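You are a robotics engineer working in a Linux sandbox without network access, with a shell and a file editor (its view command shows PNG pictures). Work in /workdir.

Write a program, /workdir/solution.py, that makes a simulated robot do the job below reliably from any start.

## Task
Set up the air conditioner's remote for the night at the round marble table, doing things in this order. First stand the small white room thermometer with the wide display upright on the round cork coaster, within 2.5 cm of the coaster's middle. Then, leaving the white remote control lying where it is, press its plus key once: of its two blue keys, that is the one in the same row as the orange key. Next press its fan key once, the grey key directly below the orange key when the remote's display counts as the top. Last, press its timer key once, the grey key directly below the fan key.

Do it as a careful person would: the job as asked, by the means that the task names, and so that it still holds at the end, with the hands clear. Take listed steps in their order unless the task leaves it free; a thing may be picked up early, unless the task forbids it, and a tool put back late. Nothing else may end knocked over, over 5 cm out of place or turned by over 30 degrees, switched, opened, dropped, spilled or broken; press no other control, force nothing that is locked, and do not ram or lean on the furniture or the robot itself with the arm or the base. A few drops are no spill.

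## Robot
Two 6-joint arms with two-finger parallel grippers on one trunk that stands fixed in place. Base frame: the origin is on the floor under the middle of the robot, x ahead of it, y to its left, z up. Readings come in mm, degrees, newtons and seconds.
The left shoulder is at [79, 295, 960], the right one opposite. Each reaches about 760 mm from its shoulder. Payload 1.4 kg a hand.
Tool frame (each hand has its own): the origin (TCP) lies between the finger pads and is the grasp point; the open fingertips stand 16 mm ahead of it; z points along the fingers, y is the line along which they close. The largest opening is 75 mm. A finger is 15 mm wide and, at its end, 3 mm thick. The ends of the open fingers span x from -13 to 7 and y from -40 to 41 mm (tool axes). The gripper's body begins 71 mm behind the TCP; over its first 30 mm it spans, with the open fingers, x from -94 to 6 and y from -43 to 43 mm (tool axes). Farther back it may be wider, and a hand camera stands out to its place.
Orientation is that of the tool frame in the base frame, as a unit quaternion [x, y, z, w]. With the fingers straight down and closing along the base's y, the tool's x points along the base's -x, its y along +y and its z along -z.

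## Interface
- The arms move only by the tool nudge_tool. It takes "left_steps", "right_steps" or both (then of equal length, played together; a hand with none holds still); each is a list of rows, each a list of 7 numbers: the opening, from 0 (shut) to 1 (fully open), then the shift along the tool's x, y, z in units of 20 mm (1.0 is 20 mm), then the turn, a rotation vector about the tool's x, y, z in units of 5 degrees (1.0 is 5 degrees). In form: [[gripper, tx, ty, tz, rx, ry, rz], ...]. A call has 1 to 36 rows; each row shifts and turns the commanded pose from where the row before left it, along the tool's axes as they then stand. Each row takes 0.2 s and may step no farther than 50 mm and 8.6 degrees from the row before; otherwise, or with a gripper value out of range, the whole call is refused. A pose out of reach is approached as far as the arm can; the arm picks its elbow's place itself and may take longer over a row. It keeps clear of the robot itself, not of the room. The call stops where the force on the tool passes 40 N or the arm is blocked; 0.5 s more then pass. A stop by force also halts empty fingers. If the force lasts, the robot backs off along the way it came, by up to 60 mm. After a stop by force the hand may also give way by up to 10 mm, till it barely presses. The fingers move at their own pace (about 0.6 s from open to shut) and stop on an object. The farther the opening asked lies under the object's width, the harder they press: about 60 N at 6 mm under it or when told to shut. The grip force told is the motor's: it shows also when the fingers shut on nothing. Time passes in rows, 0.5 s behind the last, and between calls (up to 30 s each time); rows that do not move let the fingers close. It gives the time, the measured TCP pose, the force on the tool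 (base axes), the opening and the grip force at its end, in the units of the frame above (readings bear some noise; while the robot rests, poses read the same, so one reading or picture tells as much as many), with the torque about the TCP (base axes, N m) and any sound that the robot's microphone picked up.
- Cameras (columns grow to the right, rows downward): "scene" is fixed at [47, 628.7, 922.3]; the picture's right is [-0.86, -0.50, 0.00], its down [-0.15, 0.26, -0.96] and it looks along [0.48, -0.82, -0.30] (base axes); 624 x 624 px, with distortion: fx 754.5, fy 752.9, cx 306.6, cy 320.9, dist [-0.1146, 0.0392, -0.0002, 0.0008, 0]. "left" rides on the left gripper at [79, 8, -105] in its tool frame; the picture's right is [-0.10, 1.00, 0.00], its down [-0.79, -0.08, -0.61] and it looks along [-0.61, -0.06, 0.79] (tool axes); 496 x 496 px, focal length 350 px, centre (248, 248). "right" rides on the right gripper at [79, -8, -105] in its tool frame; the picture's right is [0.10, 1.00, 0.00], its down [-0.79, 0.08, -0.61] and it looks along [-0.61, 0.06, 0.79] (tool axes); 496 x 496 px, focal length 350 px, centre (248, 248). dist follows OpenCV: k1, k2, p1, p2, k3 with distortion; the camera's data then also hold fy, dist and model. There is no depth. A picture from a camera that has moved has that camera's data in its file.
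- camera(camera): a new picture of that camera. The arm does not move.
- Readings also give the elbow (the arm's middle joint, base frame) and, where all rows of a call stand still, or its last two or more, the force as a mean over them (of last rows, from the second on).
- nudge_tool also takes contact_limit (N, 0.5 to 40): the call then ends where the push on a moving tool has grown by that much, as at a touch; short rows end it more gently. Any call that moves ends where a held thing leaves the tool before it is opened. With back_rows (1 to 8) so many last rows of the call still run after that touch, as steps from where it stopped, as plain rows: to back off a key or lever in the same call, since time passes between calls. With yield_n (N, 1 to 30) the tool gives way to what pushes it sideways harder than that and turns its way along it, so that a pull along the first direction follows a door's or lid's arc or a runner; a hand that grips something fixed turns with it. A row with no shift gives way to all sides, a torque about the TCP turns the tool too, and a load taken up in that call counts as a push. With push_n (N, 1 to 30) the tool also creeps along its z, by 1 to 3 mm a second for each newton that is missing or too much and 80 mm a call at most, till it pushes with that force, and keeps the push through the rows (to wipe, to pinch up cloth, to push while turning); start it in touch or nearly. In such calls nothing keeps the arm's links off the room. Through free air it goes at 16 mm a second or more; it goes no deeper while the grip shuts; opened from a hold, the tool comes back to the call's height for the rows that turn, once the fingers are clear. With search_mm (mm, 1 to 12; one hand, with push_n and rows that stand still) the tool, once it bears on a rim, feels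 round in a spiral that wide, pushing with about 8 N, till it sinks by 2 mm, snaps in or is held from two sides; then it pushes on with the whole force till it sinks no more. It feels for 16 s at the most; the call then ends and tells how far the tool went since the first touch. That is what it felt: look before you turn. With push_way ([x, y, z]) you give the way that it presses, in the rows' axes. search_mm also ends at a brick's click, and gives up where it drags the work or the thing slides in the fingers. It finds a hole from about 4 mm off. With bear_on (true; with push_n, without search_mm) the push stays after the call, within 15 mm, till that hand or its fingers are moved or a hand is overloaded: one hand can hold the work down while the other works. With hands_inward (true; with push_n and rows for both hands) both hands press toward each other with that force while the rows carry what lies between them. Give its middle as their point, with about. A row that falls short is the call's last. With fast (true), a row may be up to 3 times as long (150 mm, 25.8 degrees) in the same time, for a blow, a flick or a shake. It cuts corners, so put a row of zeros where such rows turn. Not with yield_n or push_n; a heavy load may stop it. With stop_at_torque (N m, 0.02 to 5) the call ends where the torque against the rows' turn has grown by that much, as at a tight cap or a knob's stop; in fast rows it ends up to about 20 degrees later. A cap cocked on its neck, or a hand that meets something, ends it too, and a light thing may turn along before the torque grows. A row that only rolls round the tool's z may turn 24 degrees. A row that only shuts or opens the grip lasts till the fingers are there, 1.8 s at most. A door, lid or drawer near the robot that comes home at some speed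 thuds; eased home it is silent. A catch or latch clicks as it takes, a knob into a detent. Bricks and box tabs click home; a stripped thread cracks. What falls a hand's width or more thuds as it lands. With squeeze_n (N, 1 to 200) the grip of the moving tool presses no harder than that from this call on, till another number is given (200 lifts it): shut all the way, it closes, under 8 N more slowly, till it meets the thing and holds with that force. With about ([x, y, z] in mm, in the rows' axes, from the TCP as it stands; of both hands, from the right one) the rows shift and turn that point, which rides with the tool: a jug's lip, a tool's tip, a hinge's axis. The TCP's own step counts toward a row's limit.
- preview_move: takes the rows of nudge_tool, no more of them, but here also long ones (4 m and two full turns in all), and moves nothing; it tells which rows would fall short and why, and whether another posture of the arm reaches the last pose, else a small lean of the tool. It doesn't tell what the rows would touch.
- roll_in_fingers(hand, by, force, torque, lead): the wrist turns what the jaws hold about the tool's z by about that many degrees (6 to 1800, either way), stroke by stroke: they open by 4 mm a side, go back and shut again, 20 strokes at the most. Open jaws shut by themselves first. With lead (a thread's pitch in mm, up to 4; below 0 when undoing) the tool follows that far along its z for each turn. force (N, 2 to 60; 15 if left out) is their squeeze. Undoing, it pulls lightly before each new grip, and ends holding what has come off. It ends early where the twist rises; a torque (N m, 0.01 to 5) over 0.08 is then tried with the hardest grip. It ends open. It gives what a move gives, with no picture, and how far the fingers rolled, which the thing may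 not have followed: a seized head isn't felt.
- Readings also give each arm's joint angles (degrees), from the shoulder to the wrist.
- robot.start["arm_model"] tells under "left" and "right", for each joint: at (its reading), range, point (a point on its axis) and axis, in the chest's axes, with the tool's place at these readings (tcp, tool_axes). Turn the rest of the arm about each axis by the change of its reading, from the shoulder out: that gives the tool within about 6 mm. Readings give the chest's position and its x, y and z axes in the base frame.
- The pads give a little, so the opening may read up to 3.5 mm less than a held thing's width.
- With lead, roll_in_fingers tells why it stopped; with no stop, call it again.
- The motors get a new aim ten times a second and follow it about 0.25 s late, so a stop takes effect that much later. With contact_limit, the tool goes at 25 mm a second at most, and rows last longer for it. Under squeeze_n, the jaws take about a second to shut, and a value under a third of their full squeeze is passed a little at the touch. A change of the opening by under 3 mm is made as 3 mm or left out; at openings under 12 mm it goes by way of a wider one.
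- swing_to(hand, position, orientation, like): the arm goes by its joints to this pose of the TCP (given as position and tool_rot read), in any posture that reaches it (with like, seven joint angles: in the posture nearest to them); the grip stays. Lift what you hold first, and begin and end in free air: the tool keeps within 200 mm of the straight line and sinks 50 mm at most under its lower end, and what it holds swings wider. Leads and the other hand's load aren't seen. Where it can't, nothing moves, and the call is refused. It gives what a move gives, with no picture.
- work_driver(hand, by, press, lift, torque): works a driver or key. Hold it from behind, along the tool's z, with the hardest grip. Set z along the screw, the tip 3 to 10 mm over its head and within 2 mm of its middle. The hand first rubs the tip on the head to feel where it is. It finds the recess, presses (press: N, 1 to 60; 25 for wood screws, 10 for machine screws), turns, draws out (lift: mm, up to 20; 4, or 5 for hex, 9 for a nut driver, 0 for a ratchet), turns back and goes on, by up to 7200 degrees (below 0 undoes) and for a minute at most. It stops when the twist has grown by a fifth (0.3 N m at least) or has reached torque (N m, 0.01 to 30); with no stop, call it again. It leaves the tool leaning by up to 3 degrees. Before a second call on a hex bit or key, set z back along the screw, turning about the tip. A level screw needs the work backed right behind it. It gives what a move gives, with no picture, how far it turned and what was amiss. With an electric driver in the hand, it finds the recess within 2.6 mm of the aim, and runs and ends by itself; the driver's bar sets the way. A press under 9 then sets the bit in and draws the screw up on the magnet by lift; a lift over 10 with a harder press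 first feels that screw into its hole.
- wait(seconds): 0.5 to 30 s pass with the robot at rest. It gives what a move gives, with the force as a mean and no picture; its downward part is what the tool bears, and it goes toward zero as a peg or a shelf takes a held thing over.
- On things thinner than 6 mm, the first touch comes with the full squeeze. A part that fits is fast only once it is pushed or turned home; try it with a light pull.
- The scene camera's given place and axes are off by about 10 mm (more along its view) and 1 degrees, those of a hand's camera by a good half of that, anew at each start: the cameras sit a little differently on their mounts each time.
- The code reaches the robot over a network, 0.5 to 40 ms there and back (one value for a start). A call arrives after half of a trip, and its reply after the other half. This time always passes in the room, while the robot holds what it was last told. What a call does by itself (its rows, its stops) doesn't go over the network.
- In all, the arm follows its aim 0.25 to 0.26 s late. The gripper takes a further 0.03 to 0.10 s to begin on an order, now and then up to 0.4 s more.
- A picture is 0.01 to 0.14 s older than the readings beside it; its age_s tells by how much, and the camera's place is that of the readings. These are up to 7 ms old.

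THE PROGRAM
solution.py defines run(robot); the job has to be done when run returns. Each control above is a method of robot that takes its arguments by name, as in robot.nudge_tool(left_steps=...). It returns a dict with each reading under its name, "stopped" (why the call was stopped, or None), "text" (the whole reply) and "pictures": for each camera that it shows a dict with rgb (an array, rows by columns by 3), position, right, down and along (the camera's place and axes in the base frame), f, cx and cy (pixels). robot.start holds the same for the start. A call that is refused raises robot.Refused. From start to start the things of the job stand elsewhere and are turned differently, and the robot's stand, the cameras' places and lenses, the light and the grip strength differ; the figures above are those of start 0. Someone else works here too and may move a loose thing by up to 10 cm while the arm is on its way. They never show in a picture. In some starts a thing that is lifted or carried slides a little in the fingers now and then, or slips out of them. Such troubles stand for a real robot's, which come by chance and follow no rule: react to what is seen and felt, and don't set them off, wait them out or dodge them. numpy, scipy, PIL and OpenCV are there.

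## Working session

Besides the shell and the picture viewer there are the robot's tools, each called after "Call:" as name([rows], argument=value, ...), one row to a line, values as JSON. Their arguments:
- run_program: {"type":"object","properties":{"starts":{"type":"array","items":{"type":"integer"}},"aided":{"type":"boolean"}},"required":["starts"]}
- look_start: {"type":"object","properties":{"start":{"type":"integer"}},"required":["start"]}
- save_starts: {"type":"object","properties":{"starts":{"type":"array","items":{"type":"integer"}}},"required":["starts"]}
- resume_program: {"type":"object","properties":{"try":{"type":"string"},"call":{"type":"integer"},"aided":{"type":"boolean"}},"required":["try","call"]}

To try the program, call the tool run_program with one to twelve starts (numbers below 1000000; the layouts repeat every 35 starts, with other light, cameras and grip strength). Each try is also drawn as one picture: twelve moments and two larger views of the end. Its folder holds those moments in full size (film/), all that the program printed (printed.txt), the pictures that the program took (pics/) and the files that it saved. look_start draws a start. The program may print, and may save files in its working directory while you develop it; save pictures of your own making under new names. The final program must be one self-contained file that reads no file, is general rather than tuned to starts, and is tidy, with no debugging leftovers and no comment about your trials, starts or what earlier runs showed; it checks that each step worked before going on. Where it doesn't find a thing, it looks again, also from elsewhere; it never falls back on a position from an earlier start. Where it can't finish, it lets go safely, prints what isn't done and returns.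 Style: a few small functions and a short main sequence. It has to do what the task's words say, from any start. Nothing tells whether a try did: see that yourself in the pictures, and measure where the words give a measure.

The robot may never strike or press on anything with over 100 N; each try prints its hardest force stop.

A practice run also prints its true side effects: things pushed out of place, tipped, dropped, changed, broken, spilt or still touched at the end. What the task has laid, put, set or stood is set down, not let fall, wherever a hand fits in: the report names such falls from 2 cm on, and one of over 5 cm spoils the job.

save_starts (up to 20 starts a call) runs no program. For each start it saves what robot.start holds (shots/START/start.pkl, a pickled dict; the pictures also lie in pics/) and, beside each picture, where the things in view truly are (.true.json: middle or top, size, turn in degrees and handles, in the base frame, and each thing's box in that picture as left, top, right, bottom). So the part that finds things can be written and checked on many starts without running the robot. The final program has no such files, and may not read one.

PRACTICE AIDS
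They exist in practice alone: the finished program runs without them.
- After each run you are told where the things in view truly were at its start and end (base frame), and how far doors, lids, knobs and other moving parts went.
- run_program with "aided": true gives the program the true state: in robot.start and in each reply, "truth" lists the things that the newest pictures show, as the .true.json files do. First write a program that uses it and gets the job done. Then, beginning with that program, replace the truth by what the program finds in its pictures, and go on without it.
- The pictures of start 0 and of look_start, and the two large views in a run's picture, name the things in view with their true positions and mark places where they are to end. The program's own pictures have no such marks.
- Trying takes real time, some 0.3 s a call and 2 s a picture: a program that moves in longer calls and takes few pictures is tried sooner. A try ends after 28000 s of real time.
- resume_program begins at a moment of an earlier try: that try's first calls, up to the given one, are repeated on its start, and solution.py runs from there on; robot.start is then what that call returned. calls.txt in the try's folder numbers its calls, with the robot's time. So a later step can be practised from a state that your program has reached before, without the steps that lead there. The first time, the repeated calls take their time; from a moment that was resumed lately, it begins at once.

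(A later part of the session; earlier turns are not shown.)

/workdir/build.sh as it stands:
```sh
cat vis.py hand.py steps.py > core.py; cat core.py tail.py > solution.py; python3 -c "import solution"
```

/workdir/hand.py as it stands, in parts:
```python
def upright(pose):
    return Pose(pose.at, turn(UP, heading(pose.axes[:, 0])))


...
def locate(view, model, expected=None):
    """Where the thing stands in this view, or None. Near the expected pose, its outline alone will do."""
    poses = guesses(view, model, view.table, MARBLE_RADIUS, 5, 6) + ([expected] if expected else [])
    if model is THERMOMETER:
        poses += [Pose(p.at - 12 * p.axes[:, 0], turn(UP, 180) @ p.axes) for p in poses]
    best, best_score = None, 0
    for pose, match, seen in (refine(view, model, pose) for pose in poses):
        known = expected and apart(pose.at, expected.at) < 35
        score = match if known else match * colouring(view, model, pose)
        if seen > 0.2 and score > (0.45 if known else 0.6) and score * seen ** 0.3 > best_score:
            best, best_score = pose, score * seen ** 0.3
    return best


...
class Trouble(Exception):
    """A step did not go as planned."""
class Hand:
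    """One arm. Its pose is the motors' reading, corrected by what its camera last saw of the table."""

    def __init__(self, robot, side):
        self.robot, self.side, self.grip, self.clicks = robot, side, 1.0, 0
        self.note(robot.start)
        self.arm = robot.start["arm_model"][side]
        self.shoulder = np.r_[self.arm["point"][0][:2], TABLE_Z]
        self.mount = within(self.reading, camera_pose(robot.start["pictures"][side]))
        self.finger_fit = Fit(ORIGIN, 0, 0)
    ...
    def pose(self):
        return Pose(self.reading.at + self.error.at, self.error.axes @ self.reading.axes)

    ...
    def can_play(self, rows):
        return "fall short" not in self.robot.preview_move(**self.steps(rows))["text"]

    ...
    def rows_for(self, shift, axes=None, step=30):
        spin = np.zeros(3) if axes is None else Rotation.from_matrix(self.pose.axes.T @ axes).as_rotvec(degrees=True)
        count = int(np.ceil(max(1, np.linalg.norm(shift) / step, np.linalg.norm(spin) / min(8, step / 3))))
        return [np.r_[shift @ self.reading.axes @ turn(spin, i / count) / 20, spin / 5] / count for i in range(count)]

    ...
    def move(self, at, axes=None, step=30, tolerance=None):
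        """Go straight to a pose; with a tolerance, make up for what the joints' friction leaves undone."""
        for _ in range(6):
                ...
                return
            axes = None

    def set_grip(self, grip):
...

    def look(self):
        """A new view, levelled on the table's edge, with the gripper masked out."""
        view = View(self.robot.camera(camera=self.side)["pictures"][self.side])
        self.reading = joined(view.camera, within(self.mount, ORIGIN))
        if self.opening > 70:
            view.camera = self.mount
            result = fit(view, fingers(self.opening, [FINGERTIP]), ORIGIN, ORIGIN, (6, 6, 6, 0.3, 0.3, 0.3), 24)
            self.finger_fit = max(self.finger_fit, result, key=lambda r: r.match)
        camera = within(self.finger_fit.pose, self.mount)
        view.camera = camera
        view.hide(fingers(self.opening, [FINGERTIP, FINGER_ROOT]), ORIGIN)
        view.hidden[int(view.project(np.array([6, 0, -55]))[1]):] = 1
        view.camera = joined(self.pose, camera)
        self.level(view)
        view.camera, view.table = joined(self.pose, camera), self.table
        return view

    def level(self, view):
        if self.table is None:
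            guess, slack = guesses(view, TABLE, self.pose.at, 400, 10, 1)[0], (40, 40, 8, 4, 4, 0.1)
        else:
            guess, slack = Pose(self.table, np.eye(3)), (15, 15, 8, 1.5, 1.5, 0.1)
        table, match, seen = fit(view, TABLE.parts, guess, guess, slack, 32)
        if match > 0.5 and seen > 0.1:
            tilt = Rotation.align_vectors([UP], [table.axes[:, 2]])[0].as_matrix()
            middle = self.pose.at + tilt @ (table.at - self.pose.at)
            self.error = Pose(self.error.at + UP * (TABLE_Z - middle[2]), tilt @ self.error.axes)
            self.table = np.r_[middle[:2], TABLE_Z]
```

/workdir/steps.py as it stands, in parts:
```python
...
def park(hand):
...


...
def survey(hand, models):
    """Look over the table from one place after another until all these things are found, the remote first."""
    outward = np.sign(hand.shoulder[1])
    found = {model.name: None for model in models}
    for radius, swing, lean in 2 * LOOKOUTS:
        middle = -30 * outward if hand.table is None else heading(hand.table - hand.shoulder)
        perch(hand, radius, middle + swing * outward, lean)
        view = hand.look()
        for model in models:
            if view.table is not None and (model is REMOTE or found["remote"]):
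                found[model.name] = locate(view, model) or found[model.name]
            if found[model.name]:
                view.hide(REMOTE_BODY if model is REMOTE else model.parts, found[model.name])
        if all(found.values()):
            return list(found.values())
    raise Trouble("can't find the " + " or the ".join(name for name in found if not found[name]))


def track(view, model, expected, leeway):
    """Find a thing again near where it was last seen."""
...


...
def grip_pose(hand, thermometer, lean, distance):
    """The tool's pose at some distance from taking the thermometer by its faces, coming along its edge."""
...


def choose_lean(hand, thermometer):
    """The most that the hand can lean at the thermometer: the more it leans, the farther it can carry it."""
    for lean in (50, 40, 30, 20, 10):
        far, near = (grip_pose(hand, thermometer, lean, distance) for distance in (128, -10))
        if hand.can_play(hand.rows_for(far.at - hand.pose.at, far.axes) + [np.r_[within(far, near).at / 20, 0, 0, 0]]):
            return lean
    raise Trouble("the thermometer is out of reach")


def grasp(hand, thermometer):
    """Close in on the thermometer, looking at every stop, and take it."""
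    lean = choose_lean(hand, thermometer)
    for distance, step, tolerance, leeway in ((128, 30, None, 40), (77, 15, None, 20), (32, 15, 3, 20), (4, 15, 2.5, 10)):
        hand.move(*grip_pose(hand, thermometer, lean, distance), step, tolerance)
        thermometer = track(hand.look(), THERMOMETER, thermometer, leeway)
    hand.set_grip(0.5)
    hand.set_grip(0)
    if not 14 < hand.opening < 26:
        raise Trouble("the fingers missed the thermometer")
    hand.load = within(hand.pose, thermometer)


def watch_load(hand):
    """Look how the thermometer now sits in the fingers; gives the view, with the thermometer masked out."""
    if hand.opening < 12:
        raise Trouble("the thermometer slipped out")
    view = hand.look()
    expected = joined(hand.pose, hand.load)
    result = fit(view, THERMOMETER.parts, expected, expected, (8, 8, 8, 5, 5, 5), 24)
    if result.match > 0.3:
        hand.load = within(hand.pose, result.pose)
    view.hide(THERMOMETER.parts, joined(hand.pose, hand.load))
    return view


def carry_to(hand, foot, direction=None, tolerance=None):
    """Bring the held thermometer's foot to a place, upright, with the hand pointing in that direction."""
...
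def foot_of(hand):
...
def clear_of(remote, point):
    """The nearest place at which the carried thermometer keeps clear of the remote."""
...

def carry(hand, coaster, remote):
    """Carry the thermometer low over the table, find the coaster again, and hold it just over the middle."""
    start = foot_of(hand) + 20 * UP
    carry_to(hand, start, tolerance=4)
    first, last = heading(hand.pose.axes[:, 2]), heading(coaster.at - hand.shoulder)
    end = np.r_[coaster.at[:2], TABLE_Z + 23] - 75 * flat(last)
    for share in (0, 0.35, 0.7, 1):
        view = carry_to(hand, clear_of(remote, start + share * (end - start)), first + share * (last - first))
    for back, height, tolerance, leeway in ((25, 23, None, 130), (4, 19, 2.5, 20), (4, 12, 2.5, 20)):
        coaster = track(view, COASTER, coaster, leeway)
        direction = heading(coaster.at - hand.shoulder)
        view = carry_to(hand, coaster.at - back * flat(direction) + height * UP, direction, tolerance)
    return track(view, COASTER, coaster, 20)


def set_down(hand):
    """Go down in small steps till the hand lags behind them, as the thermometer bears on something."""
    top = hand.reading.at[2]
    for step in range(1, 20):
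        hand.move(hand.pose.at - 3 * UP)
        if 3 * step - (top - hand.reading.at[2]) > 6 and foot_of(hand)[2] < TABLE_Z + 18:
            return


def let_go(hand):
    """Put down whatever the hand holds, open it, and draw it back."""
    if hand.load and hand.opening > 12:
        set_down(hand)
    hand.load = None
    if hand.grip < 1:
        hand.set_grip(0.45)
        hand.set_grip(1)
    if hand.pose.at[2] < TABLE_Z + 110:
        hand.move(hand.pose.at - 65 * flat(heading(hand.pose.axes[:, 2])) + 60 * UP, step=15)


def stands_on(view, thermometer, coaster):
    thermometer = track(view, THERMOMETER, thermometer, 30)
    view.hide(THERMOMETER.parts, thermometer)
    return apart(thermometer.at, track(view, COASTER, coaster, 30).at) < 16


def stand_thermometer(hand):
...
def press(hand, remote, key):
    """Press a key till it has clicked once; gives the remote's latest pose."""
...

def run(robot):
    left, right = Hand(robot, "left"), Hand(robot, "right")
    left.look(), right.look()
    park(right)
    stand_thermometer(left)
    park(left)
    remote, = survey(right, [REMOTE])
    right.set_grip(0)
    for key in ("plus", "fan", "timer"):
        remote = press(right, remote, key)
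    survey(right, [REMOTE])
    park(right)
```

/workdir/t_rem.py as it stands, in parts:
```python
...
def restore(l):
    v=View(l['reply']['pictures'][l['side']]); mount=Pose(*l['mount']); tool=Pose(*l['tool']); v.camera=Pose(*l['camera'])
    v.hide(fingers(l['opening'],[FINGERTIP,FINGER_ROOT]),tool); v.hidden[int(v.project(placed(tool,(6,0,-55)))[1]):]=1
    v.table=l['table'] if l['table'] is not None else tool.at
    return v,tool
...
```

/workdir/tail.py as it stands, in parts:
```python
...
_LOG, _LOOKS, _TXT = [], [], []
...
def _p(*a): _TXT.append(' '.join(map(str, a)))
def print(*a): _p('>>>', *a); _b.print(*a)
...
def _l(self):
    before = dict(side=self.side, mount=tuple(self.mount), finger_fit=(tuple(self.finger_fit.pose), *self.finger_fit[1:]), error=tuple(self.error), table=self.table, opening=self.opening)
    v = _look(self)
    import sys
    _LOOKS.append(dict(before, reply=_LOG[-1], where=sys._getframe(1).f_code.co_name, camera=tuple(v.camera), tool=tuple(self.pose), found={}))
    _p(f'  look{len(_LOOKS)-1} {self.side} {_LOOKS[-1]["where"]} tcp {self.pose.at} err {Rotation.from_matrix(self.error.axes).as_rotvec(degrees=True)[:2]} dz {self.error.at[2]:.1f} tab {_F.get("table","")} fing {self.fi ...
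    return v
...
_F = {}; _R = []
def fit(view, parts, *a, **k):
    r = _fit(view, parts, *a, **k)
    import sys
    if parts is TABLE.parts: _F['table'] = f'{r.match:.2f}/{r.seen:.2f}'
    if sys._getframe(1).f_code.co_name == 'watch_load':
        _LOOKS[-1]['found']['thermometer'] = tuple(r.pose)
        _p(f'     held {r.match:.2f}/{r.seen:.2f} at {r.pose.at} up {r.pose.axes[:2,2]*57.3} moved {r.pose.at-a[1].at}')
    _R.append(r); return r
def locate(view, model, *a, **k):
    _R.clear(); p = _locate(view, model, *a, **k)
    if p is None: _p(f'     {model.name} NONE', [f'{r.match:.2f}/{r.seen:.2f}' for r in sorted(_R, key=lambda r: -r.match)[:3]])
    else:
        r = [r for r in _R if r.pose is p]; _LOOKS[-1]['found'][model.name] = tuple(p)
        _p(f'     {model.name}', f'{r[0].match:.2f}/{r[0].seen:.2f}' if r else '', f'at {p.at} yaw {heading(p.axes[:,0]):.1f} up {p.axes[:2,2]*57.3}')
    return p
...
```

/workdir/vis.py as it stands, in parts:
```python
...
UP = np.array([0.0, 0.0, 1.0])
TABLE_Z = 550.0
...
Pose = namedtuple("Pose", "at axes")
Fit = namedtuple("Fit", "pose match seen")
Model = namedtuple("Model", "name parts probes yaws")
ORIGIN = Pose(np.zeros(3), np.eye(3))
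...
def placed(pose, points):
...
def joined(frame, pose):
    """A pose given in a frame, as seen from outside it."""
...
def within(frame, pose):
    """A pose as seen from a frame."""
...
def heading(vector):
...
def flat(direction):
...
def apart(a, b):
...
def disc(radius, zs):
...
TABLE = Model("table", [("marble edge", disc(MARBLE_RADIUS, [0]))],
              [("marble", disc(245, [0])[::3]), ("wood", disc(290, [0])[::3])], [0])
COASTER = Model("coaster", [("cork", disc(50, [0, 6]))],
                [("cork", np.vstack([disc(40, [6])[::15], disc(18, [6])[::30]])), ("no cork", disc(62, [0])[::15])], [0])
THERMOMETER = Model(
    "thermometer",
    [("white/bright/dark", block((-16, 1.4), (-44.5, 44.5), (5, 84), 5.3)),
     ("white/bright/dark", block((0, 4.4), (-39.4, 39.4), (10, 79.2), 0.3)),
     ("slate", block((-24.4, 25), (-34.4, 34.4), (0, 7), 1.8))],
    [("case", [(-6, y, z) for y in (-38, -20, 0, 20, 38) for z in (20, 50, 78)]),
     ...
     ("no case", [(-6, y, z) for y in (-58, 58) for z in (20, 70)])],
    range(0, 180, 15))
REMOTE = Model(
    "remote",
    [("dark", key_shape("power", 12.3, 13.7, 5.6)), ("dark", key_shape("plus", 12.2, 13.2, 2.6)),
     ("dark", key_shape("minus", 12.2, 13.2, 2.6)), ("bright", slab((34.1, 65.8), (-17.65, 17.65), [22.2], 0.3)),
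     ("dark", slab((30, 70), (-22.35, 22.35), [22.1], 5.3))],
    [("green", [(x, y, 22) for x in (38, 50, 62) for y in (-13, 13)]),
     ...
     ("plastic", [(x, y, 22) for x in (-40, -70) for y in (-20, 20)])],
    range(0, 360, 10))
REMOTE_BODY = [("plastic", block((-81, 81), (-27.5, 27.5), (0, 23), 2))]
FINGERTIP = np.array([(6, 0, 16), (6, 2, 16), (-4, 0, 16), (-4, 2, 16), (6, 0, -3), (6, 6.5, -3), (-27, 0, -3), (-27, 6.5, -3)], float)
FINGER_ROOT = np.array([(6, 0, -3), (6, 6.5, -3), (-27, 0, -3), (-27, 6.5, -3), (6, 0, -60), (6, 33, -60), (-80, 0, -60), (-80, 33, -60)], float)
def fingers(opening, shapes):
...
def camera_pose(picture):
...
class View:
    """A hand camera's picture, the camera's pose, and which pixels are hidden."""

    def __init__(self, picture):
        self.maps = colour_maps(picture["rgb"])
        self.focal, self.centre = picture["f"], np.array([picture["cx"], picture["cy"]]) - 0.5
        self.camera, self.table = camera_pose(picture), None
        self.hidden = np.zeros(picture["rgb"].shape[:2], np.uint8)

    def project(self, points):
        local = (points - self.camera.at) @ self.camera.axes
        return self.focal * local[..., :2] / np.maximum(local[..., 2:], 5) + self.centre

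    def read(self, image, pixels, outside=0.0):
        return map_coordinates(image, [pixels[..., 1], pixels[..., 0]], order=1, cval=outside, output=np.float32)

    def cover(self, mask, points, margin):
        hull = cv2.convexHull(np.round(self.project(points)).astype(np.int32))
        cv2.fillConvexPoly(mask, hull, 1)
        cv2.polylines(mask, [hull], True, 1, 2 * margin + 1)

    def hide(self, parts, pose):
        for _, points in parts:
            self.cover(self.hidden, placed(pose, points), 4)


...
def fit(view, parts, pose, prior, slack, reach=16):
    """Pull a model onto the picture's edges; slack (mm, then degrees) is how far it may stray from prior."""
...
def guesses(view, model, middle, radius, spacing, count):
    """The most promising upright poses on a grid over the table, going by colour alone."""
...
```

```bash
cd /workdir; cp steps.py steps_019.py; cp hand.py hand_019.py; cp vis.py vis_019.py
python3 - <<'E'
import re
v=open('vis.py').read()
v=v.replace('Model = namedtuple("Model", "name parts probes yaws")','Model = namedtuple("Model", "name parts probes yaws least_seen")')
v=v.replace('("wood", disc(290, [0])[::3])], [0])','("wood", disc(290, [0])[::3])], [0], 0.1)')
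v=v.replace('("no cork", disc(62, [0])[::15])], [0])','("no cork", disc(62, [0])[::15])],\n                [0], 0.2)')
v=v.replace('    range(0, 180, 15))','    range(0, 180, 15), 0.45)').replace('    range(0, 360, 10))','    range(0, 360, 10), 0.4)')
open('vis.py','w').write(v)
h=open('hand.py').read()
h=h.replace('if seen > 0.2 and score >','if seen > model.least_seen and score >')
i=h.index('    def look(self):')
h=h[:i]+'''    def look(self):
        """A new view, with the gripper masked out. The open fingers show how the camera sits on its mount."""
        view = View(self.robot.camera(camera=self.side)["pictures"][self.side], self.table)
        self.reading = joined(view.camera, within(self.mount, ORIGIN))
        if self.opening > 70:
            view.camera = self.mount
            result = fit(view, fingers(self.opening, [FINGERTIP]), ORIGIN, ORIGIN, (6, 6, 6, 0.3, 0.3, 0.3), 24)
            self.finger_fit = max(self.finger_fit, result, key=lambda r: r.match)
        view.camera = within(self.finger_fit.pose, self.mount)
        view.hide(fingers(self.opening, [FINGERTIP, FINGER_ROOT]), ORIGIN)
        view.hidden[int(view.project(np.array([6, 0, -55]))[1]):] = 1
        view.camera = joined(self.pose, view.camera)
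        return view

    def level(self, view, seen):
        """Correct the hand's pose and its view, given that a thing seen at this pose stands flat on the table."""
        camera, thing = within(self.pose, view.camera), within(self.pose, seen)
        tilt = Rotation.align_vectors([UP], [seen.axes[:, 2]])[0].as_matrix()
        self.error = Pose(self.error.at, tilt @ self.error.axes)
        self.error = Pose(self.error.at + UP * (TABLE_Z - placed(self.pose, thing.at)[2]), self.error.axes)
        view.camera = joined(self.pose, camera)
        return joined(self.pose, thing)

    def find_table(self, view):
        if self.table is None:
            guess, slack = guesses(view, TABLE, self.pose.at, 400, 10, 1)[0], (40, 40, 8, 4, 4, 0.1)
        else:
            guess, slack = Pose(self.table, np.eye(3)), (15, 15, 8, 2.5, 2.5, 0.1)
        table, match, seen = fit(view, TABLE.parts, guess, guess, slack, 32)
        if match > 0.5 and seen > TABLE.least_seen:
            view.table = self.table = self.level(view, table).at
'''
h=h.replace("corrected by what its camera last saw of the table.","corrected by what its camera last saw.")
open('hand.py','w').write(h)
v=open('vis.py').read()
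v=v.replace("def __init__(self, picture):","def __init__(self, picture, table):").replace("camera_pose(picture), None","camera_pose(picture), table")
v=v.replace('''"""A hand camera's picture, the camera's pose, and which pixels are hidden."""''','''"""A hand camera's picture, the camera's pose, the table's middle, and which pixels are hidden."""''')
open('vis.py','w').write(v)

s=open('steps.py').read()
s=s.replace('''        view = hand.look()
        for model in models:''','''        view = hand.look()
        hand.find_table(view)
        for model in models:''')
a=s.index('def choose_lean'); b=s.index('def watch_load')
s=s[:a]+'''def choose_lean(hand, thermometer, coaster):
    """Enough lean to reach out to the coaster, or else the most with which the arm can take the thermometer."""
    wanted = np.interp(apart(coaster.at, hand.shoulder), (550, 640), (30, 50))
    for lean in np.arange(wanted, 5, -10):
        far, near = (grip_pose(hand, thermometer, lean, distance) for distance in (128, -10))
        if hand.can_play(hand.rows_for(far.at - hand.pose.at, far.axes) + [np.r_[within(far, near).at / 20, 0, 0, 0]]):
            return lean
    raise Trouble("the thermometer is out of reach")


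def grasp(hand, thermometer, lean):
    """Close in on the thermometer, looking at every stop, and take it."""
    for distance, step, tolerance, leeway in ((128, 30, None, 40), (77, 15, None, 20), (32, 15, 3, 20), (4, 15, 2.5, 10)):
        hand.move(*grip_pose(hand, thermometer, lean, distance), step, tolerance)
        view = hand.look()
        thermometer = hand.level(view, track(view, THERMOMETER, thermometer, leeway))
    hand.set_grip(0.5)
    hand.set_grip(0)
    if not 14 < hand.opening < 26:
        raise Trouble("the fingers missed the thermometer")
    hand.load = within(hand.pose, thermometer)


'''+s[b:]
a=s.index('def carry(hand'); b=s.index('def stands_on')
s=s[:a]+'''def carry(hand, coaster, remote):
    """Carry the thermometer low over the table till the coaster lies just ahead; gives the view from there."""
    start = foot_of(hand) + 22 * UP
    carry_to(hand, start, tolerance=4)
    first, last = heading(hand.pose.axes[:, 2]), heading(coaster.at - hand.shoulder)
    end = np.r_[coaster.at[:2], TABLE_Z + 25] - 80 * flat(last)
    for share in (0.35, 0.7, 1):
        view = carry_to(hand, clear_of(remote, start + share * (end - start)), first + share * (last - first))
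    return view


def centre(hand, view, coaster):
    """Bring the held thermometer just over the coaster's middle, coming lower as it gets nearer."""
    for _ in range(8):
        coaster = hand.level(view, upright(track(view, COASTER, coaster, 130)))
        foot, direction = foot_of(hand), heading(coaster.at - hand.shoulder)
        goal = coaster.at - 3 * flat(direction)
        gap = apart(goal, foot)
        if gap < 6 and foot[2] < TABLE_Z + 16:
            return coaster
        goal += (foot - goal) * (1, 1, 0) * (0.3 if gap > 50 else 0) + UP * np.interp(gap, (10, 50), (12, 25))
        view = carry_to(hand, goal, direction, None if gap > 50 else 2.5)
    raise Trouble("the thermometer did not settle over the coaster")


def set_down(hand):
    """Go down in small steps till the hand lags behind them, as the thermometer bears on something."""
    top = hand.reading.at[2]
    for step in range(1, 20):
        hand.move(hand.pose.at - 3 * UP)
        if 3 * step - (top - hand.reading.at[2]) > (6 if foot_of(hand)[2] < TABLE_Z + 16 else 15):
            return


def let_go(hand):
    """Put down whatever the hand holds, open it, and draw it back."""
    with suppress(Trouble):
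        if hand.load and hand.opening > 12:
            set_down(hand)
    hand.load = None
    with suppress(Trouble):
        if hand.grip < 1:
            hand.set_grip(0.45)
            hand.set_grip(1)
        if hand.pose.at[2] < TABLE_Z + 110:
            hand.move(hand.pose.at - 55 * flat(heading(hand.pose.axes[:, 2])) + 65 * UP, step=15)


'''+s[b:]
s=s.replace('''            grasp(hand, thermometer)
            coaster = carry(hand, coaster, remote)
''','''            grasp(hand, thermometer, choose_lean(hand, thermometer, coaster))
            coaster = centre(hand, carry(hand, coaster, remote), coaster)
''')
a=s.index('def run(robot)')
s=s[:a]+'''def run(robot):
    left, right = Hand(robot, "left"), Hand(robot, "right")
    to_do = ["thermometer", "plus", "fan", "timer"]
    try:
        left.look(), right.look()
        park(right)
        stand_thermometer(left)
        to_do.remove("thermometer")
        park(left)
        remote, = survey(right, [REMOTE])
        right.set_grip(0)
        while to_do:
            remote = press(right, remote, to_do[0])
            to_do.pop(0)
    except Trouble as trouble:
        print(f"Not done: {', '.join(to_do)}, because {trouble}.")
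        let_go(left)
        park(left)
    park(right)
'''
open('steps.py','w').write(s)
t=open('tail.py').read()
t=t.replace('''tab {_F.get("table","")} fing''','''fing''')
t=t.replace("if parts is TABLE.parts: _F['table'] = f'{r.match:.2f}/{r.seen:.2f}'","if parts is TABLE.parts: _p(f'     table {r.match:.2f}/{r.seen:.2f} at {r.pose.at} up {r.pose.axes[:2,2]*57.3}')")
t=t.replace("_LOOKS[-1]['found'][model.name] = tuple(p)","_LOOKS[-1]['found'][model.name] = tuple(p); _LOOKS[-1]['camera'] = tuple(view.camera)")
open('tail.py','w').write(t)
E
sed -i "s/View(l\['reply'\]\['pictures'\]\[l\['side'\]\])/View(l['reply']['pictures'][l['side']],None)/" t_rem.py; sh build.sh
```

```text
(no output)
```

Call:
run_program(starts=[9,0,4,5,7,8], aided=true)

```text
start 9: the program ran to its end; ended at 109 s after 77 calls; force stops 0; side effects: none; picture: runs/020_start9/film.png
truly, at the start (base frame, mm): room thermometer middle [309.0, 111.0, 592.0], turned -90.0 degrees; coaster top [480.0, 139.0, 556.0], turned 42.0 degrees; white remote plus key middle [418.0, -29.0, 573.0], slid to -0.0 (shut 0.0, open 1.0); white remote fan key middle [396.0, 5.0, 573.0], slid to -0.0 (shut 0.0, open 1.0); white remote timer key middle [377.0, 4.0, 573.0], slid to -0.0 (shut 0.0, open 1.0); white remote light key middle [379.0, -31.0, 573.0], slid to -0.0 (shut 0.0, open 1.0); white remote minus key middle [398.0, -30.0, 573.0], slid to -0.0 (shut 0.0, open 1.0); white remote turbo key middle [378.0, -14.0, 573.0], slid to -0.0 (shut 0.0, open 1.0); white remote swing key middle [397.0, -13.0, 573.0], slid to -0.0 (shut 0.0, open 1.0); white remote mode key middle [417.0, -11.0, 573.0], slid to -0.0 (shut 0.0, open 1.0); white remote control middle [397.0,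 -13.0, 561.0], turned -86.0 degrees; white remote power key middle [416.0, 6.0, 573.0], slid to -0.0 (shut 0.0, open 1.0); round marble table middle [445.0, 18.0, 275.0], turned -90.0 degrees; remote stand middle [624.0, -62.0, 600.0], turned -90.0 degrees; coaster middle [480.0, 139.0, 553.0], turned 42.0 degrees
truly, at the end (base frame, mm): room thermometer middle [483.0, 139.0, 598.0], turned -19.0 degrees; coaster top [481.0, 139.0, 556.0], turned 42.0 degrees; white remote plus key middle [418.0, -29.0, 573.0], slid to -0.0 (shut 0.0, open 1.0); coaster middle [481.0, 139.0, 553.0], turned 42.0 degrees; white remote minus key middle [398.0, -30.0, 573.0], slid to -0.0 (shut 0.0, open 1.0); white remote power key middle [416.0, 6.0, 573.0], slid to -0.0 (shut 0.0, open 1.0); white remote control middle [397.0, -13.0, 561.0], turned -86.0 degrees; remote stand middle [624.0, -62.0, 600.0], turned -90.0 degrees
truly, parts that move: white remote plus key slides from 0 (shut) to 1 (open) mm: -0 at the start, -0 to -0 on the way, -0 at the end; white remote fan key slides from 0 (shut) to 1 (open) mm: -0 at the start, -0 to -0 on the way, -0 at the end; white remote timer key slides from 0 (shut) to 1 (open) mm: -0 at the start, -0 to -0 on the way, -0 at the end; white remote light key slides from 0 (shut) to 1 (open) mm: -0 at the start, -0 to -0 on the way, -0 at the end; white remote minus key slides from 0 (shut) to 1 (open) mm: -0 at the start, -0 to -0 on the way, -0 at the end; white remote turbo key slides from 0 (shut) to 1 (open) mm: -0 at the start, -0 to -0 on the way, -0 at the end; white remote swing key slides from 0 (shut) to 1 (open) mm: -0 at the start, -0 to -0 on the way, -0 at the end; white remote mode key slides from 0 (shut) to 1 (open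) mm: -0 at the start, -0 to -0 on the way, -0 at the end
heard 1 1 1 looks 28

start 0: the program ran to its end; ended at 119 s after 84 calls; force stops 0; side effects: none; picture: runs/020_start0/film.png
truly, at the start (base frame, mm): room thermometer middle [434.0, 161.0, 592.0], turned -90.0 degrees; coaster top [630.0, 81.0, 556.0], turned -135.0 degrees; white remote plus key middle [518.0, -79.0, 573.0], slid to -0.0 (shut 0.0, open 1.0); white remote fan key middle [496.0, -45.0, 573.0], slid to -0.0 (shut 0.0, open 1.0); white remote timer key middle [477.0, -46.0, 573.0], slid to -0.0 (shut 0.0, open 1.0); white remote light key middle [479.0, -82.0, 573.0], slid to -0.0 (shut 0.0, open 1.0); white remote turbo key middle [478.0, -64.0, 573.0], slid to -0.0 (shut 0.0, open 1.0); white remote minus key middle [498.0, -80.0, 573.0], slid to -0.0 (shut 0.0, open 1.0); white remote swing key middle [497.0, -63.0, 573.0], slid to -0.0 (shut 0.0, open 1.0); white remote mode key middle [517.0, -61.0, 573.0], slid to -0.0 (shut 0.0, open 1.0); white remote control middle [497.0, -63.0, 561.0], turned -86.0 degrees; white remote power key middle [516.0, -44.0, 573.0], slid to -0.0 (shut 0.0, open 1.0); coaster middle [630.0, 81.0, 553.0], turned -135.0 degrees; round marble table middle [544.0, -32.0, 275.0], turned -90.0 degrees; remote stand middle [724.0, -112.0, 600.0], turned -90.0 degrees
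truly, at the end (base frame, mm): room thermometer middle [632.0, 75.0, 598.0], turned -19.0 degrees; coaster top [630.0, 81.0, 556.0], turned -135.0 degrees; white remote plus key middle [518.0, -79.0, 573.0], slid to -0.0 (shut 0.0, open 1.0); white remote fan key middle [496.0, -45.0, 573.0], slid to -0.0 (shut 0.0, open 1.0); white remote timer key middle [477.0, -46.0, 573.0], slid to -0.0 (shut 0.0, open 1.0); white remote light key middle [479.0, -82.0, 573.0], slid to -0.0 (shut 0.0, open 1.0); white remote minus key middle [498.0, -80.0, 573.0], slid to -0.0 (shut 0.0, open 1.0); white remote turbo key middle [478.0, -64.0, 573.0], slid to -0.0 (shut 0.0, open 1.0); white remote swing key middle [497.0, -63.0, 573.0], slid to -0.0 (shut 0.0, open 1.0); white remote mode key middle [517.0, -61.0, 573.0], slid to -0.0 (shut 0.0, open 1.0); white remote control middle [497.0, -63.0, 561.0], turned -86.0 degrees; white remote power key middle [515.0, -44.0, 573.0], slid to -0.0 (shut 0.0, open 1.0); coaster middle [630.0, 81.0, 553.0], turned -135.0 degrees
truly, parts that move: white remote plus key slides from 0 (shut) to 1 (open) mm: -0 at the start, -0 to -0 on the way, -0 at the end; white remote fan key slides from 0 (shut) to 1 (open) mm: -0 at the start, -0 to -0 on the way, -0 at the end; white remote timer key slides from 0 (shut) to 1 (open) mm: -0 at the start, -0 to -0 on the way, -0 at the end; white remote light key slides from 0 (shut) to 1 (open) mm: -0 at the start, -0 to -0 on the way, -0 at the end; white remote turbo key slides from 0 (shut) to 1 (open) mm: -0 at the start, -0 to -0 on the way, -0 at the end; white remote minus key slides from 0 (shut) to 1 (open) mm: -0 at the start, -0 to -0 on the way, -0 at the end; white remote swing key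 slides from 0 (shut) to 1 (open) mm: -0 at the start, -0 to -0 on the way, -0 at the end; white remote mode key slides from 0 (shut) to 1 (open) mm: -0 at the start, -0 to -0 on the way, -0 at the end
heard 1 1 1 looks 30

start 4: the program ran to its end; ended at 117 s after 80 calls; force stops 0; side effects: none; picture: runs/020_start4/film.png
truly, at the start (base frame, mm): room thermometer middle [377.0, 19.0, 592.0], turned -90.0 degrees; coaster top [656.0, 113.0, 556.0], turned -5.0 degrees; white remote plus key middle [518.0, -79.0, 573.0], slid to -0.0 (shut 0.0, open 1.0); white remote fan key middle [496.0, -45.0, 573.0], slid to -0.0 (shut 0.0, open 1.0); white remote timer key middle [477.0, -46.0, 573.0], slid to -0.0 (shut 0.0, open 1.0); white remote turbo key middle [478.0, -64.0, 573.0], slid to -0.0 (shut 0.0, open 1.0); white remote power key middle [516.0, -44.0, 573.0], slid to -0.0 (shut 0.0, open 1.0); white remote swing key middle [497.0, -63.0, 573.0], slid to -0.0 (shut 0.0, open 1.0); white remote light key middle [479.0, -82.0, 573.0], slid to -0.0 (shut 0.0, open 1.0); white remote mode key middle [517.0, -61.0, 573.0], slid to -0.0 (shut 0.0, open 1.0); white remote control middle [497.0, -63.0, 561.0], turned -86.0 degrees; white remote minus key middle [498.0, -80.0, 573.0], slid to -0.0 (shut 0.0, open 1.0); coaster middle [656.0, 113.0, 553.0], turned -5.0 degrees; round marble table middle [544.0, -32.0, 275.0], turned -90.0 degrees; remote stand middle [724.0, -112.0, 600.0], turned -90.0 degrees
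truly, at the end (base frame, mm): room thermometer middle [660.0, 115.0, 598.0], turned -14.0 degrees; coaster top [656.0, 113.0, 556.0], turned -5.0 degrees; white remote plus key middle [518.0, -79.0, 573.0], slid to -0.0 (shut 0.0, open 1.0); white remote fan key middle [496.0, -45.0, 573.0], slid to -0.0 (shut 0.0, open 1.0); white remote timer key middle [477.0, -46.0, 573.0], slid to -0.0 (shut 0.0, open 1.0); white remote light key middle [479.0, -81.0, 573.0], slid to -0.0 (shut 0.0, open 1.0); white remote minus key middle [498.0, -80.0, 573.0], slid to -0.0 (shut 0.0, open 1.0); white remote turbo key middle [478.0, -64.0, 573.0], slid to -0.0 (shut 0.0, open 1.0); white remote swing key middle [497.0, -63.0, 573.0], slid to -0.0 (shut 0.0, open 1.0); white remote mode key middle [517.0, -61.0, 573.0], slid to -0.0 (shut 0.0, open 1.0); white remote control middle [497.0, -63.0, 561.0], turned -86.0 degrees; white remote power key middle [516.0, -44.0, 573.0], slid to -0.0 (shut 0.0, open 1.0); coaster middle [656.0, 113.0, 553.0], turned -5.0 degrees
truly, parts that move: white remote plus key slides from 0 (shut) to 1 (open) mm: -0 at the start, -0 to -0 on the way, -0 at the end; white remote fan key slides from 0 (shut) to 1 (open) mm: -0 at the start, -0 to -0 on the way, -0 at the end; white remote timer key slides from 0 (shut) to 1 (open) mm: -0 at the start, -0 to -0 on the way, -0 at the end; white remote turbo key slides from 0 (shut) to 1 (open) mm: -0 at the start, -0 to -0 on the way, -0 at the end; white remote power key slides from 0 (shut) to 1 (open) mm: -0 at the start, -0 to -0 on the way, -0 at the end; white remote swing key slides from 0 (shut) to 1 (open) mm: -0 at the start, -0 to -0 on the way, -0 at the end; white remote light key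 slides from 0 (shut) to 1 (open) mm: -0 at the start, -0 to -0 on the way, -0 at the end; white remote mode key slides from 0 (shut) to 1 (open) mm: -0 at the start, -0 to -0 on the way, -0 at the end
heard 1 1 1 looks 30

start 5: the program ran to its end; ended at 107 s after 81 calls; force stops 0; side effects: none; picture: runs/020_start5/film.png
truly, at the start (base frame, mm): room thermometer middle [402.0, 155.0, 592.0], turned -90.0 degrees; coaster top [642.0, 124.0, 556.0], turned -159.0 degrees; white remote plus key middle [468.0, -79.0, 573.0], slid to -0.0 (shut 0.0, open 1.0); white remote fan key middle [446.0, -45.0, 573.0], slid to -0.0 (shut 0.0, open 1.0); white remote timer key middle [427.0, -46.0, 573.0], slid to -0.0 (shut 0.0, open 1.0); white remote light key middle [429.0, -82.0, 573.0], slid to -0.0 (shut 0.0, open 1.0); white remote turbo key middle [428.0, -64.0, 573.0], slid to -0.0 (shut 0.0, open 1.0); white remote minus key middle [448.0, -80.0, 573.0], slid to -0.0 (shut 0.0, open 1.0); white remote swing key middle [447.0, -63.0, 573.0], slid to -0.0 (shut 0.0, open 1.0); white remote mode key middle [467.0, -61.0, 573.0], slid to -0.0 (shut 0.0, open 1.0); white remote control middle [447.0, -63.0, 561.0], turned -86.0 degrees; white remote power key middle [466.0, -44.0, 573.0], slid to -0.0 (shut 0.0, open 1.0); round marble table middle [494.0, -32.0, 275.0], turned -90.0 degrees; remote stand middle [674.0, -112.0, 600.0], turned -90.0 degrees; coaster middle [642.0, 124.0, 553.0], turned -159.0 degrees
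truly, at the end (base frame, mm): room thermometer middle [644.0, 124.0, 598.0], turned -15.0 degrees; coaster top [642.0, 124.0, 556.0], turned -159.0 degrees; white remote plus key middle [468.0, -79.0, 573.0], slid to -0.0 (shut 0.0, open 1.0); white remote fan key middle [446.0, -45.0, 573.0], slid to -0.0 (shut 0.0, open 1.0); white remote timer key middle [427.0, -46.0, 573.0], slid to -0.0 (shut 0.0, open 1.0); white remote light key middle [430.0, -81.0, 573.0], slid to -0.0 (shut 0.0, open 1.0); white remote minus key middle [448.0, -80.0, 573.0], slid to -0.0 (shut 0.0, open 1.0); white remote turbo key middle [428.0, -64.0, 573.0], slid to -0.0 (shut 0.0, open 1.0); white remote swing key middle [447.0, -62.0, 573.0], slid to -0.0 (shut 0.0, open 1.0); white remote mode key middle [467.0, -61.0, 573.0], slid to -0.0 (shut 0.0, open 1.0); white remote control middle [448.0, -62.0, 561.0], turned -86.0 degrees; white remote power key middle [466.0, -43.0, 573.0], slid to -0.0 (shut 0.0, open 1.0); coaster middle [642.0, 124.0, 553.0], turned -159.0 degrees; remote stand middle [674.0, -112.0, 600.0], turned -90.0 degrees
truly, parts that move: white remote plus key slides from 0 (shut) to 1 (open) mm: -0 at the start, -0 to -0 on the way, -0 at the end; white remote fan key slides from 0 (shut) to 1 (open) mm: -0 at the start, -0 to -0 on the way, -0 at the end; white remote timer key slides from 0 (shut) to 1 (open) mm: -0 at the start, -0 to -0 on the way, -0 at the end; white remote light key slides from 0 (shut) to 1 (open) mm: -0 at the start, -0 to -0 on the way, -0 at the end; white remote turbo key slides from 0 (shut) to 1 (open) mm: -0 at the start, -0 to -0 on the way, -0 at the end; white remote minus key slides from 0 (shut) to 1 (open) mm: -0 at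 the start, -0 to -0 on the way, -0 at the end; white remote swing key slides from 0 (shut) to 1 (open) mm: -0 at the start, -0 to -0 on the way, -0 at the end; white remote mode key slides from 0 (shut) to 1 (open) mm: -0 at the start, -0 to -0 on the way, -0 at the end
heard 1 1 1 looks 28

start 7: the program ran to its end; ended at 111 s after 83 calls; force stops 0; side effects: none; picture: runs/020_start7/film.png
truly, at the start (base frame, mm): room thermometer middle [357.0, 47.0, 592.0], turned -90.0 degrees; coaster top [543.0, 89.0, 556.0], turned 170.0 degrees; white remote plus key middle [468.0, -79.0, 573.0], slid to -0.0 (shut 0.0, open 1.0); white remote fan key middle [446.0, -45.0, 573.0], slid to -0.0 (shut 0.0, open 1.0); white remote timer key middle [427.0, -46.0, 573.0], slid to -0.0 (shut 0.0, open 1.0); white remote power key middle [466.0, -44.0, 573.0], slid to -0.0 (shut 0.0, open 1.0); white remote light key middle [429.0, -82.0, 573.0], slid to -0.0 (shut 0.0, open 1.0); white remote minus key middle [448.0, -80.0, 573.0], slid to -0.0 (shut 0.0, open 1.0); coaster middle [543.0, 89.0, 553.0], turned 170.0 degrees; white remote turbo key middle [428.0, -64.0, 573.0], slid to -0.0 (shut 0.0, open 1.0); white remote swing key middle [447.0, -63.0, 573.0], slid to -0.0 (shut 0.0, open 1.0); white remote mode key middle [467.0, -61.0, 573.0], slid to -0.0 (shut 0.0, open 1.0); white remote control middle [447.0, -63.0, 561.0], turned -86.0 degrees; remote stand middle [674.0, -112.0, 600.0], turned -90.0 degrees; round marble table middle [494.0, -32.0, 275.0], turned -90.0 degrees
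truly, at the end (base frame, mm): room thermometer middle [543.0, 91.0, 598.0], turned -19.0 degrees; coaster top [543.0, 89.0, 556.0], turned 170.0 degrees; white remote plus key middle [468.0, -79.0, 573.0], slid to -0.0 (shut 0.0, open 1.0); white remote fan key middle [446.0, -45.0, 573.0], slid to -0.0 (shut 0.0, open 1.0); white remote timer key middle [427.0, -46.0, 573.0], slid to -0.0 (shut 0.0, open 1.0); white remote light key middle [429.0, -82.0, 573.0], slid to -0.0 (shut 0.0, open 1.0); white remote minus key middle [448.0, -80.0, 573.0], slid to -0.0 (shut 0.0, open 1.0); white remote turbo key middle [428.0, -64.0, 573.0], slid to -0.0 (shut 0.0, open 1.0); white remote swing key middle [447.0, -63.0, 573.0], slid to -0.0 (shut 0.0, open 1.0); white remote mode key middle [467.0, -61.0, 573.0], slid to -0.0 (shut 0.0, open 1.0); white remote control middle [447.0, -63.0, 561.0], turned -86.0 degrees; white remote power key middle [466.0, -44.0, 573.0], slid to -0.0 (shut 0.0, open 1.0); coaster middle [543.0, 89.0, 553.0], turned 170.0 degrees; remote stand middle [674.0, -112.0, 600.0], turned -90.0 degrees
truly, parts that move: white remote plus key slides from 0 (shut) to 1 (open) mm: -0 at the start, -0 to -0 on the way, -0 at the end; white remote fan key slides from 0 (shut) to 1 (open) mm: -0 at the start, -0 to -0 on the way, -0 at the end; white remote timer key slides from 0 (shut) to 1 (open) mm: -0 at the start, -0 to -0 on the way, -0 at the end; white remote power key slides from 0 (shut) to 1 (open) mm: -0 at the start, -0 to -0 on the way, -0 at the end; white remote light key slides from 0 (shut) to 1 (open) mm: -0 at the start, -0 to -0 on the way, -0 at the end; white remote minus key slides from 0 (shut) to 1 (open) mm: -0 at the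 start, -0 to -0 on the way, -0 at the end; white remote turbo key slides from 0 (shut) to 1 (open) mm: -0 at the start, -0 to -0 on the way, -0 at the end; white remote swing key slides from 0 (shut) to 1 (open) mm: -0 at the start, -0 to -0 on the way, -0 at the end
heard 1 1 1 looks 30

start 8: the program ran to its end; ended at 136 s after 98 calls; force stops 0; side effects: none; picture: runs/020_start8/film.png
truly, at the start (base frame, mm): room thermometer middle [381.0, 80.0, 592.0], turned -90.0 degrees; coaster top [614.0, 67.0, 556.0], turned -106.0 degrees; white remote plus key middle [468.0, -79.0, 573.0], slid to -0.0 (shut 0.0, open 1.0); white remote fan key middle [446.0, -45.0, 573.0], slid to -0.0 (shut 0.0, open 1.0); white remote timer key middle [427.0, -46.0, 573.0], slid to -0.0 (shut 0.0, open 1.0); white remote light key middle [429.0, -82.0, 573.0], slid to -0.0 (shut 0.0, open 1.0); white remote minus key middle [448.0, -80.0, 573.0], slid to -0.0 (shut 0.0, open 1.0); white remote turbo key middle [428.0, -64.0, 573.0], slid to -0.0 (shut 0.0, open 1.0); white remote swing key middle [447.0, -63.0, 573.0], slid to -0.0 (shut 0.0, open 1.0); white remote mode key middle [467.0, -61.0, 573.0], slid to -0.0 (shut 0.0, open 1.0); white remote control middle [447.0, -63.0, 561.0], turned -86.0 degrees; white remote power key middle [466.0, -44.0, 573.0], slid to -0.0 (shut 0.0, open 1.0); remote stand middle [674.0, -112.0, 600.0], turned -90.0 degrees; round marble table middle [494.0, -32.0, 275.0], turned -90.0 degrees; coaster middle [614.0, 67.0, 553.0], turned -106.0 degrees
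truly, at the end (base frame, mm): room thermometer middle [618.0, 69.0, 598.0], turned -21.0 degrees; coaster top [614.0, 67.0, 556.0], turned -106.0 degrees; white remote plus key middle [468.0, -79.0, 573.0], slid to -0.0 (shut 0.0, open 1.0); white remote fan key middle [446.0, -45.0, 573.0], slid to -0.0 (shut 0.0, open 1.0); white remote timer key middle [427.0, -46.0, 573.0], slid to -0.0 (shut 0.0, open 1.0); white remote light key middle [429.0, -82.0, 573.0], slid to -0.0 (shut 0.0, open 1.0); white remote minus key middle [448.0, -80.0, 573.0], slid to -0.0 (shut 0.0, open 1.0); white remote turbo key middle [428.0, -64.0, 573.0], slid to -0.0 (shut 0.0, open 1.0); white remote swing key middle [447.0, -63.0, 573.0], slid to -0.0 (shut 0.0, open 1.0); white remote mode key middle [467.0, -61.0, 573.0], slid to -0.0 (shut 0.0, open 1.0); white remote control middle [447.0, -63.0, 561.0], turned -86.0 degrees; white remote power key middle [466.0, -44.0, 573.0], slid to -0.0 (shut 0.0, open 1.0); coaster middle [614.0, 67.0, 553.0], turned -106.0 degrees; remote stand middle [674.0, -112.0, 600.0], turned -90.0 degrees
truly, parts that move: white remote plus key slides from 0 (shut) to 1 (open) mm: -0 at the start, -0 to -0 on the way, -0 at the end; white remote fan key slides from 0 (shut) to 1 (open) mm: -0 at the start, -0 to -0 on the way, -0 at the end; white remote timer key slides from 0 (shut) to 1 (open) mm: -0 at the start, -0 to -0 on the way, -0 at the end; white remote light key slides from 0 (shut) to 1 (open) mm: -0 at the start, -0 to -0 on the way, -0 at the end; white remote minus key slides from 0 (shut) to 1 (open) mm: -0 at the start, -0 to -0 on the way, -0 at the end; white remote turbo key slides from 0 (shut) to 1 (open) mm: -0 at the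 start, -0 to -0 on the way, -0 at the end; white remote swing key slides from 0 (shut) to 1 (open) mm: -0 at the start, -0 to -0 on the way, -0 at the end; white remote mode key slides from 0 (shut) to 1 (open) mm: -0 at the start, -0 to -0 on the way, -0 at the end
Starting over: the thermometer is no longer where it was.
heard 1 1 1 looks 37
```

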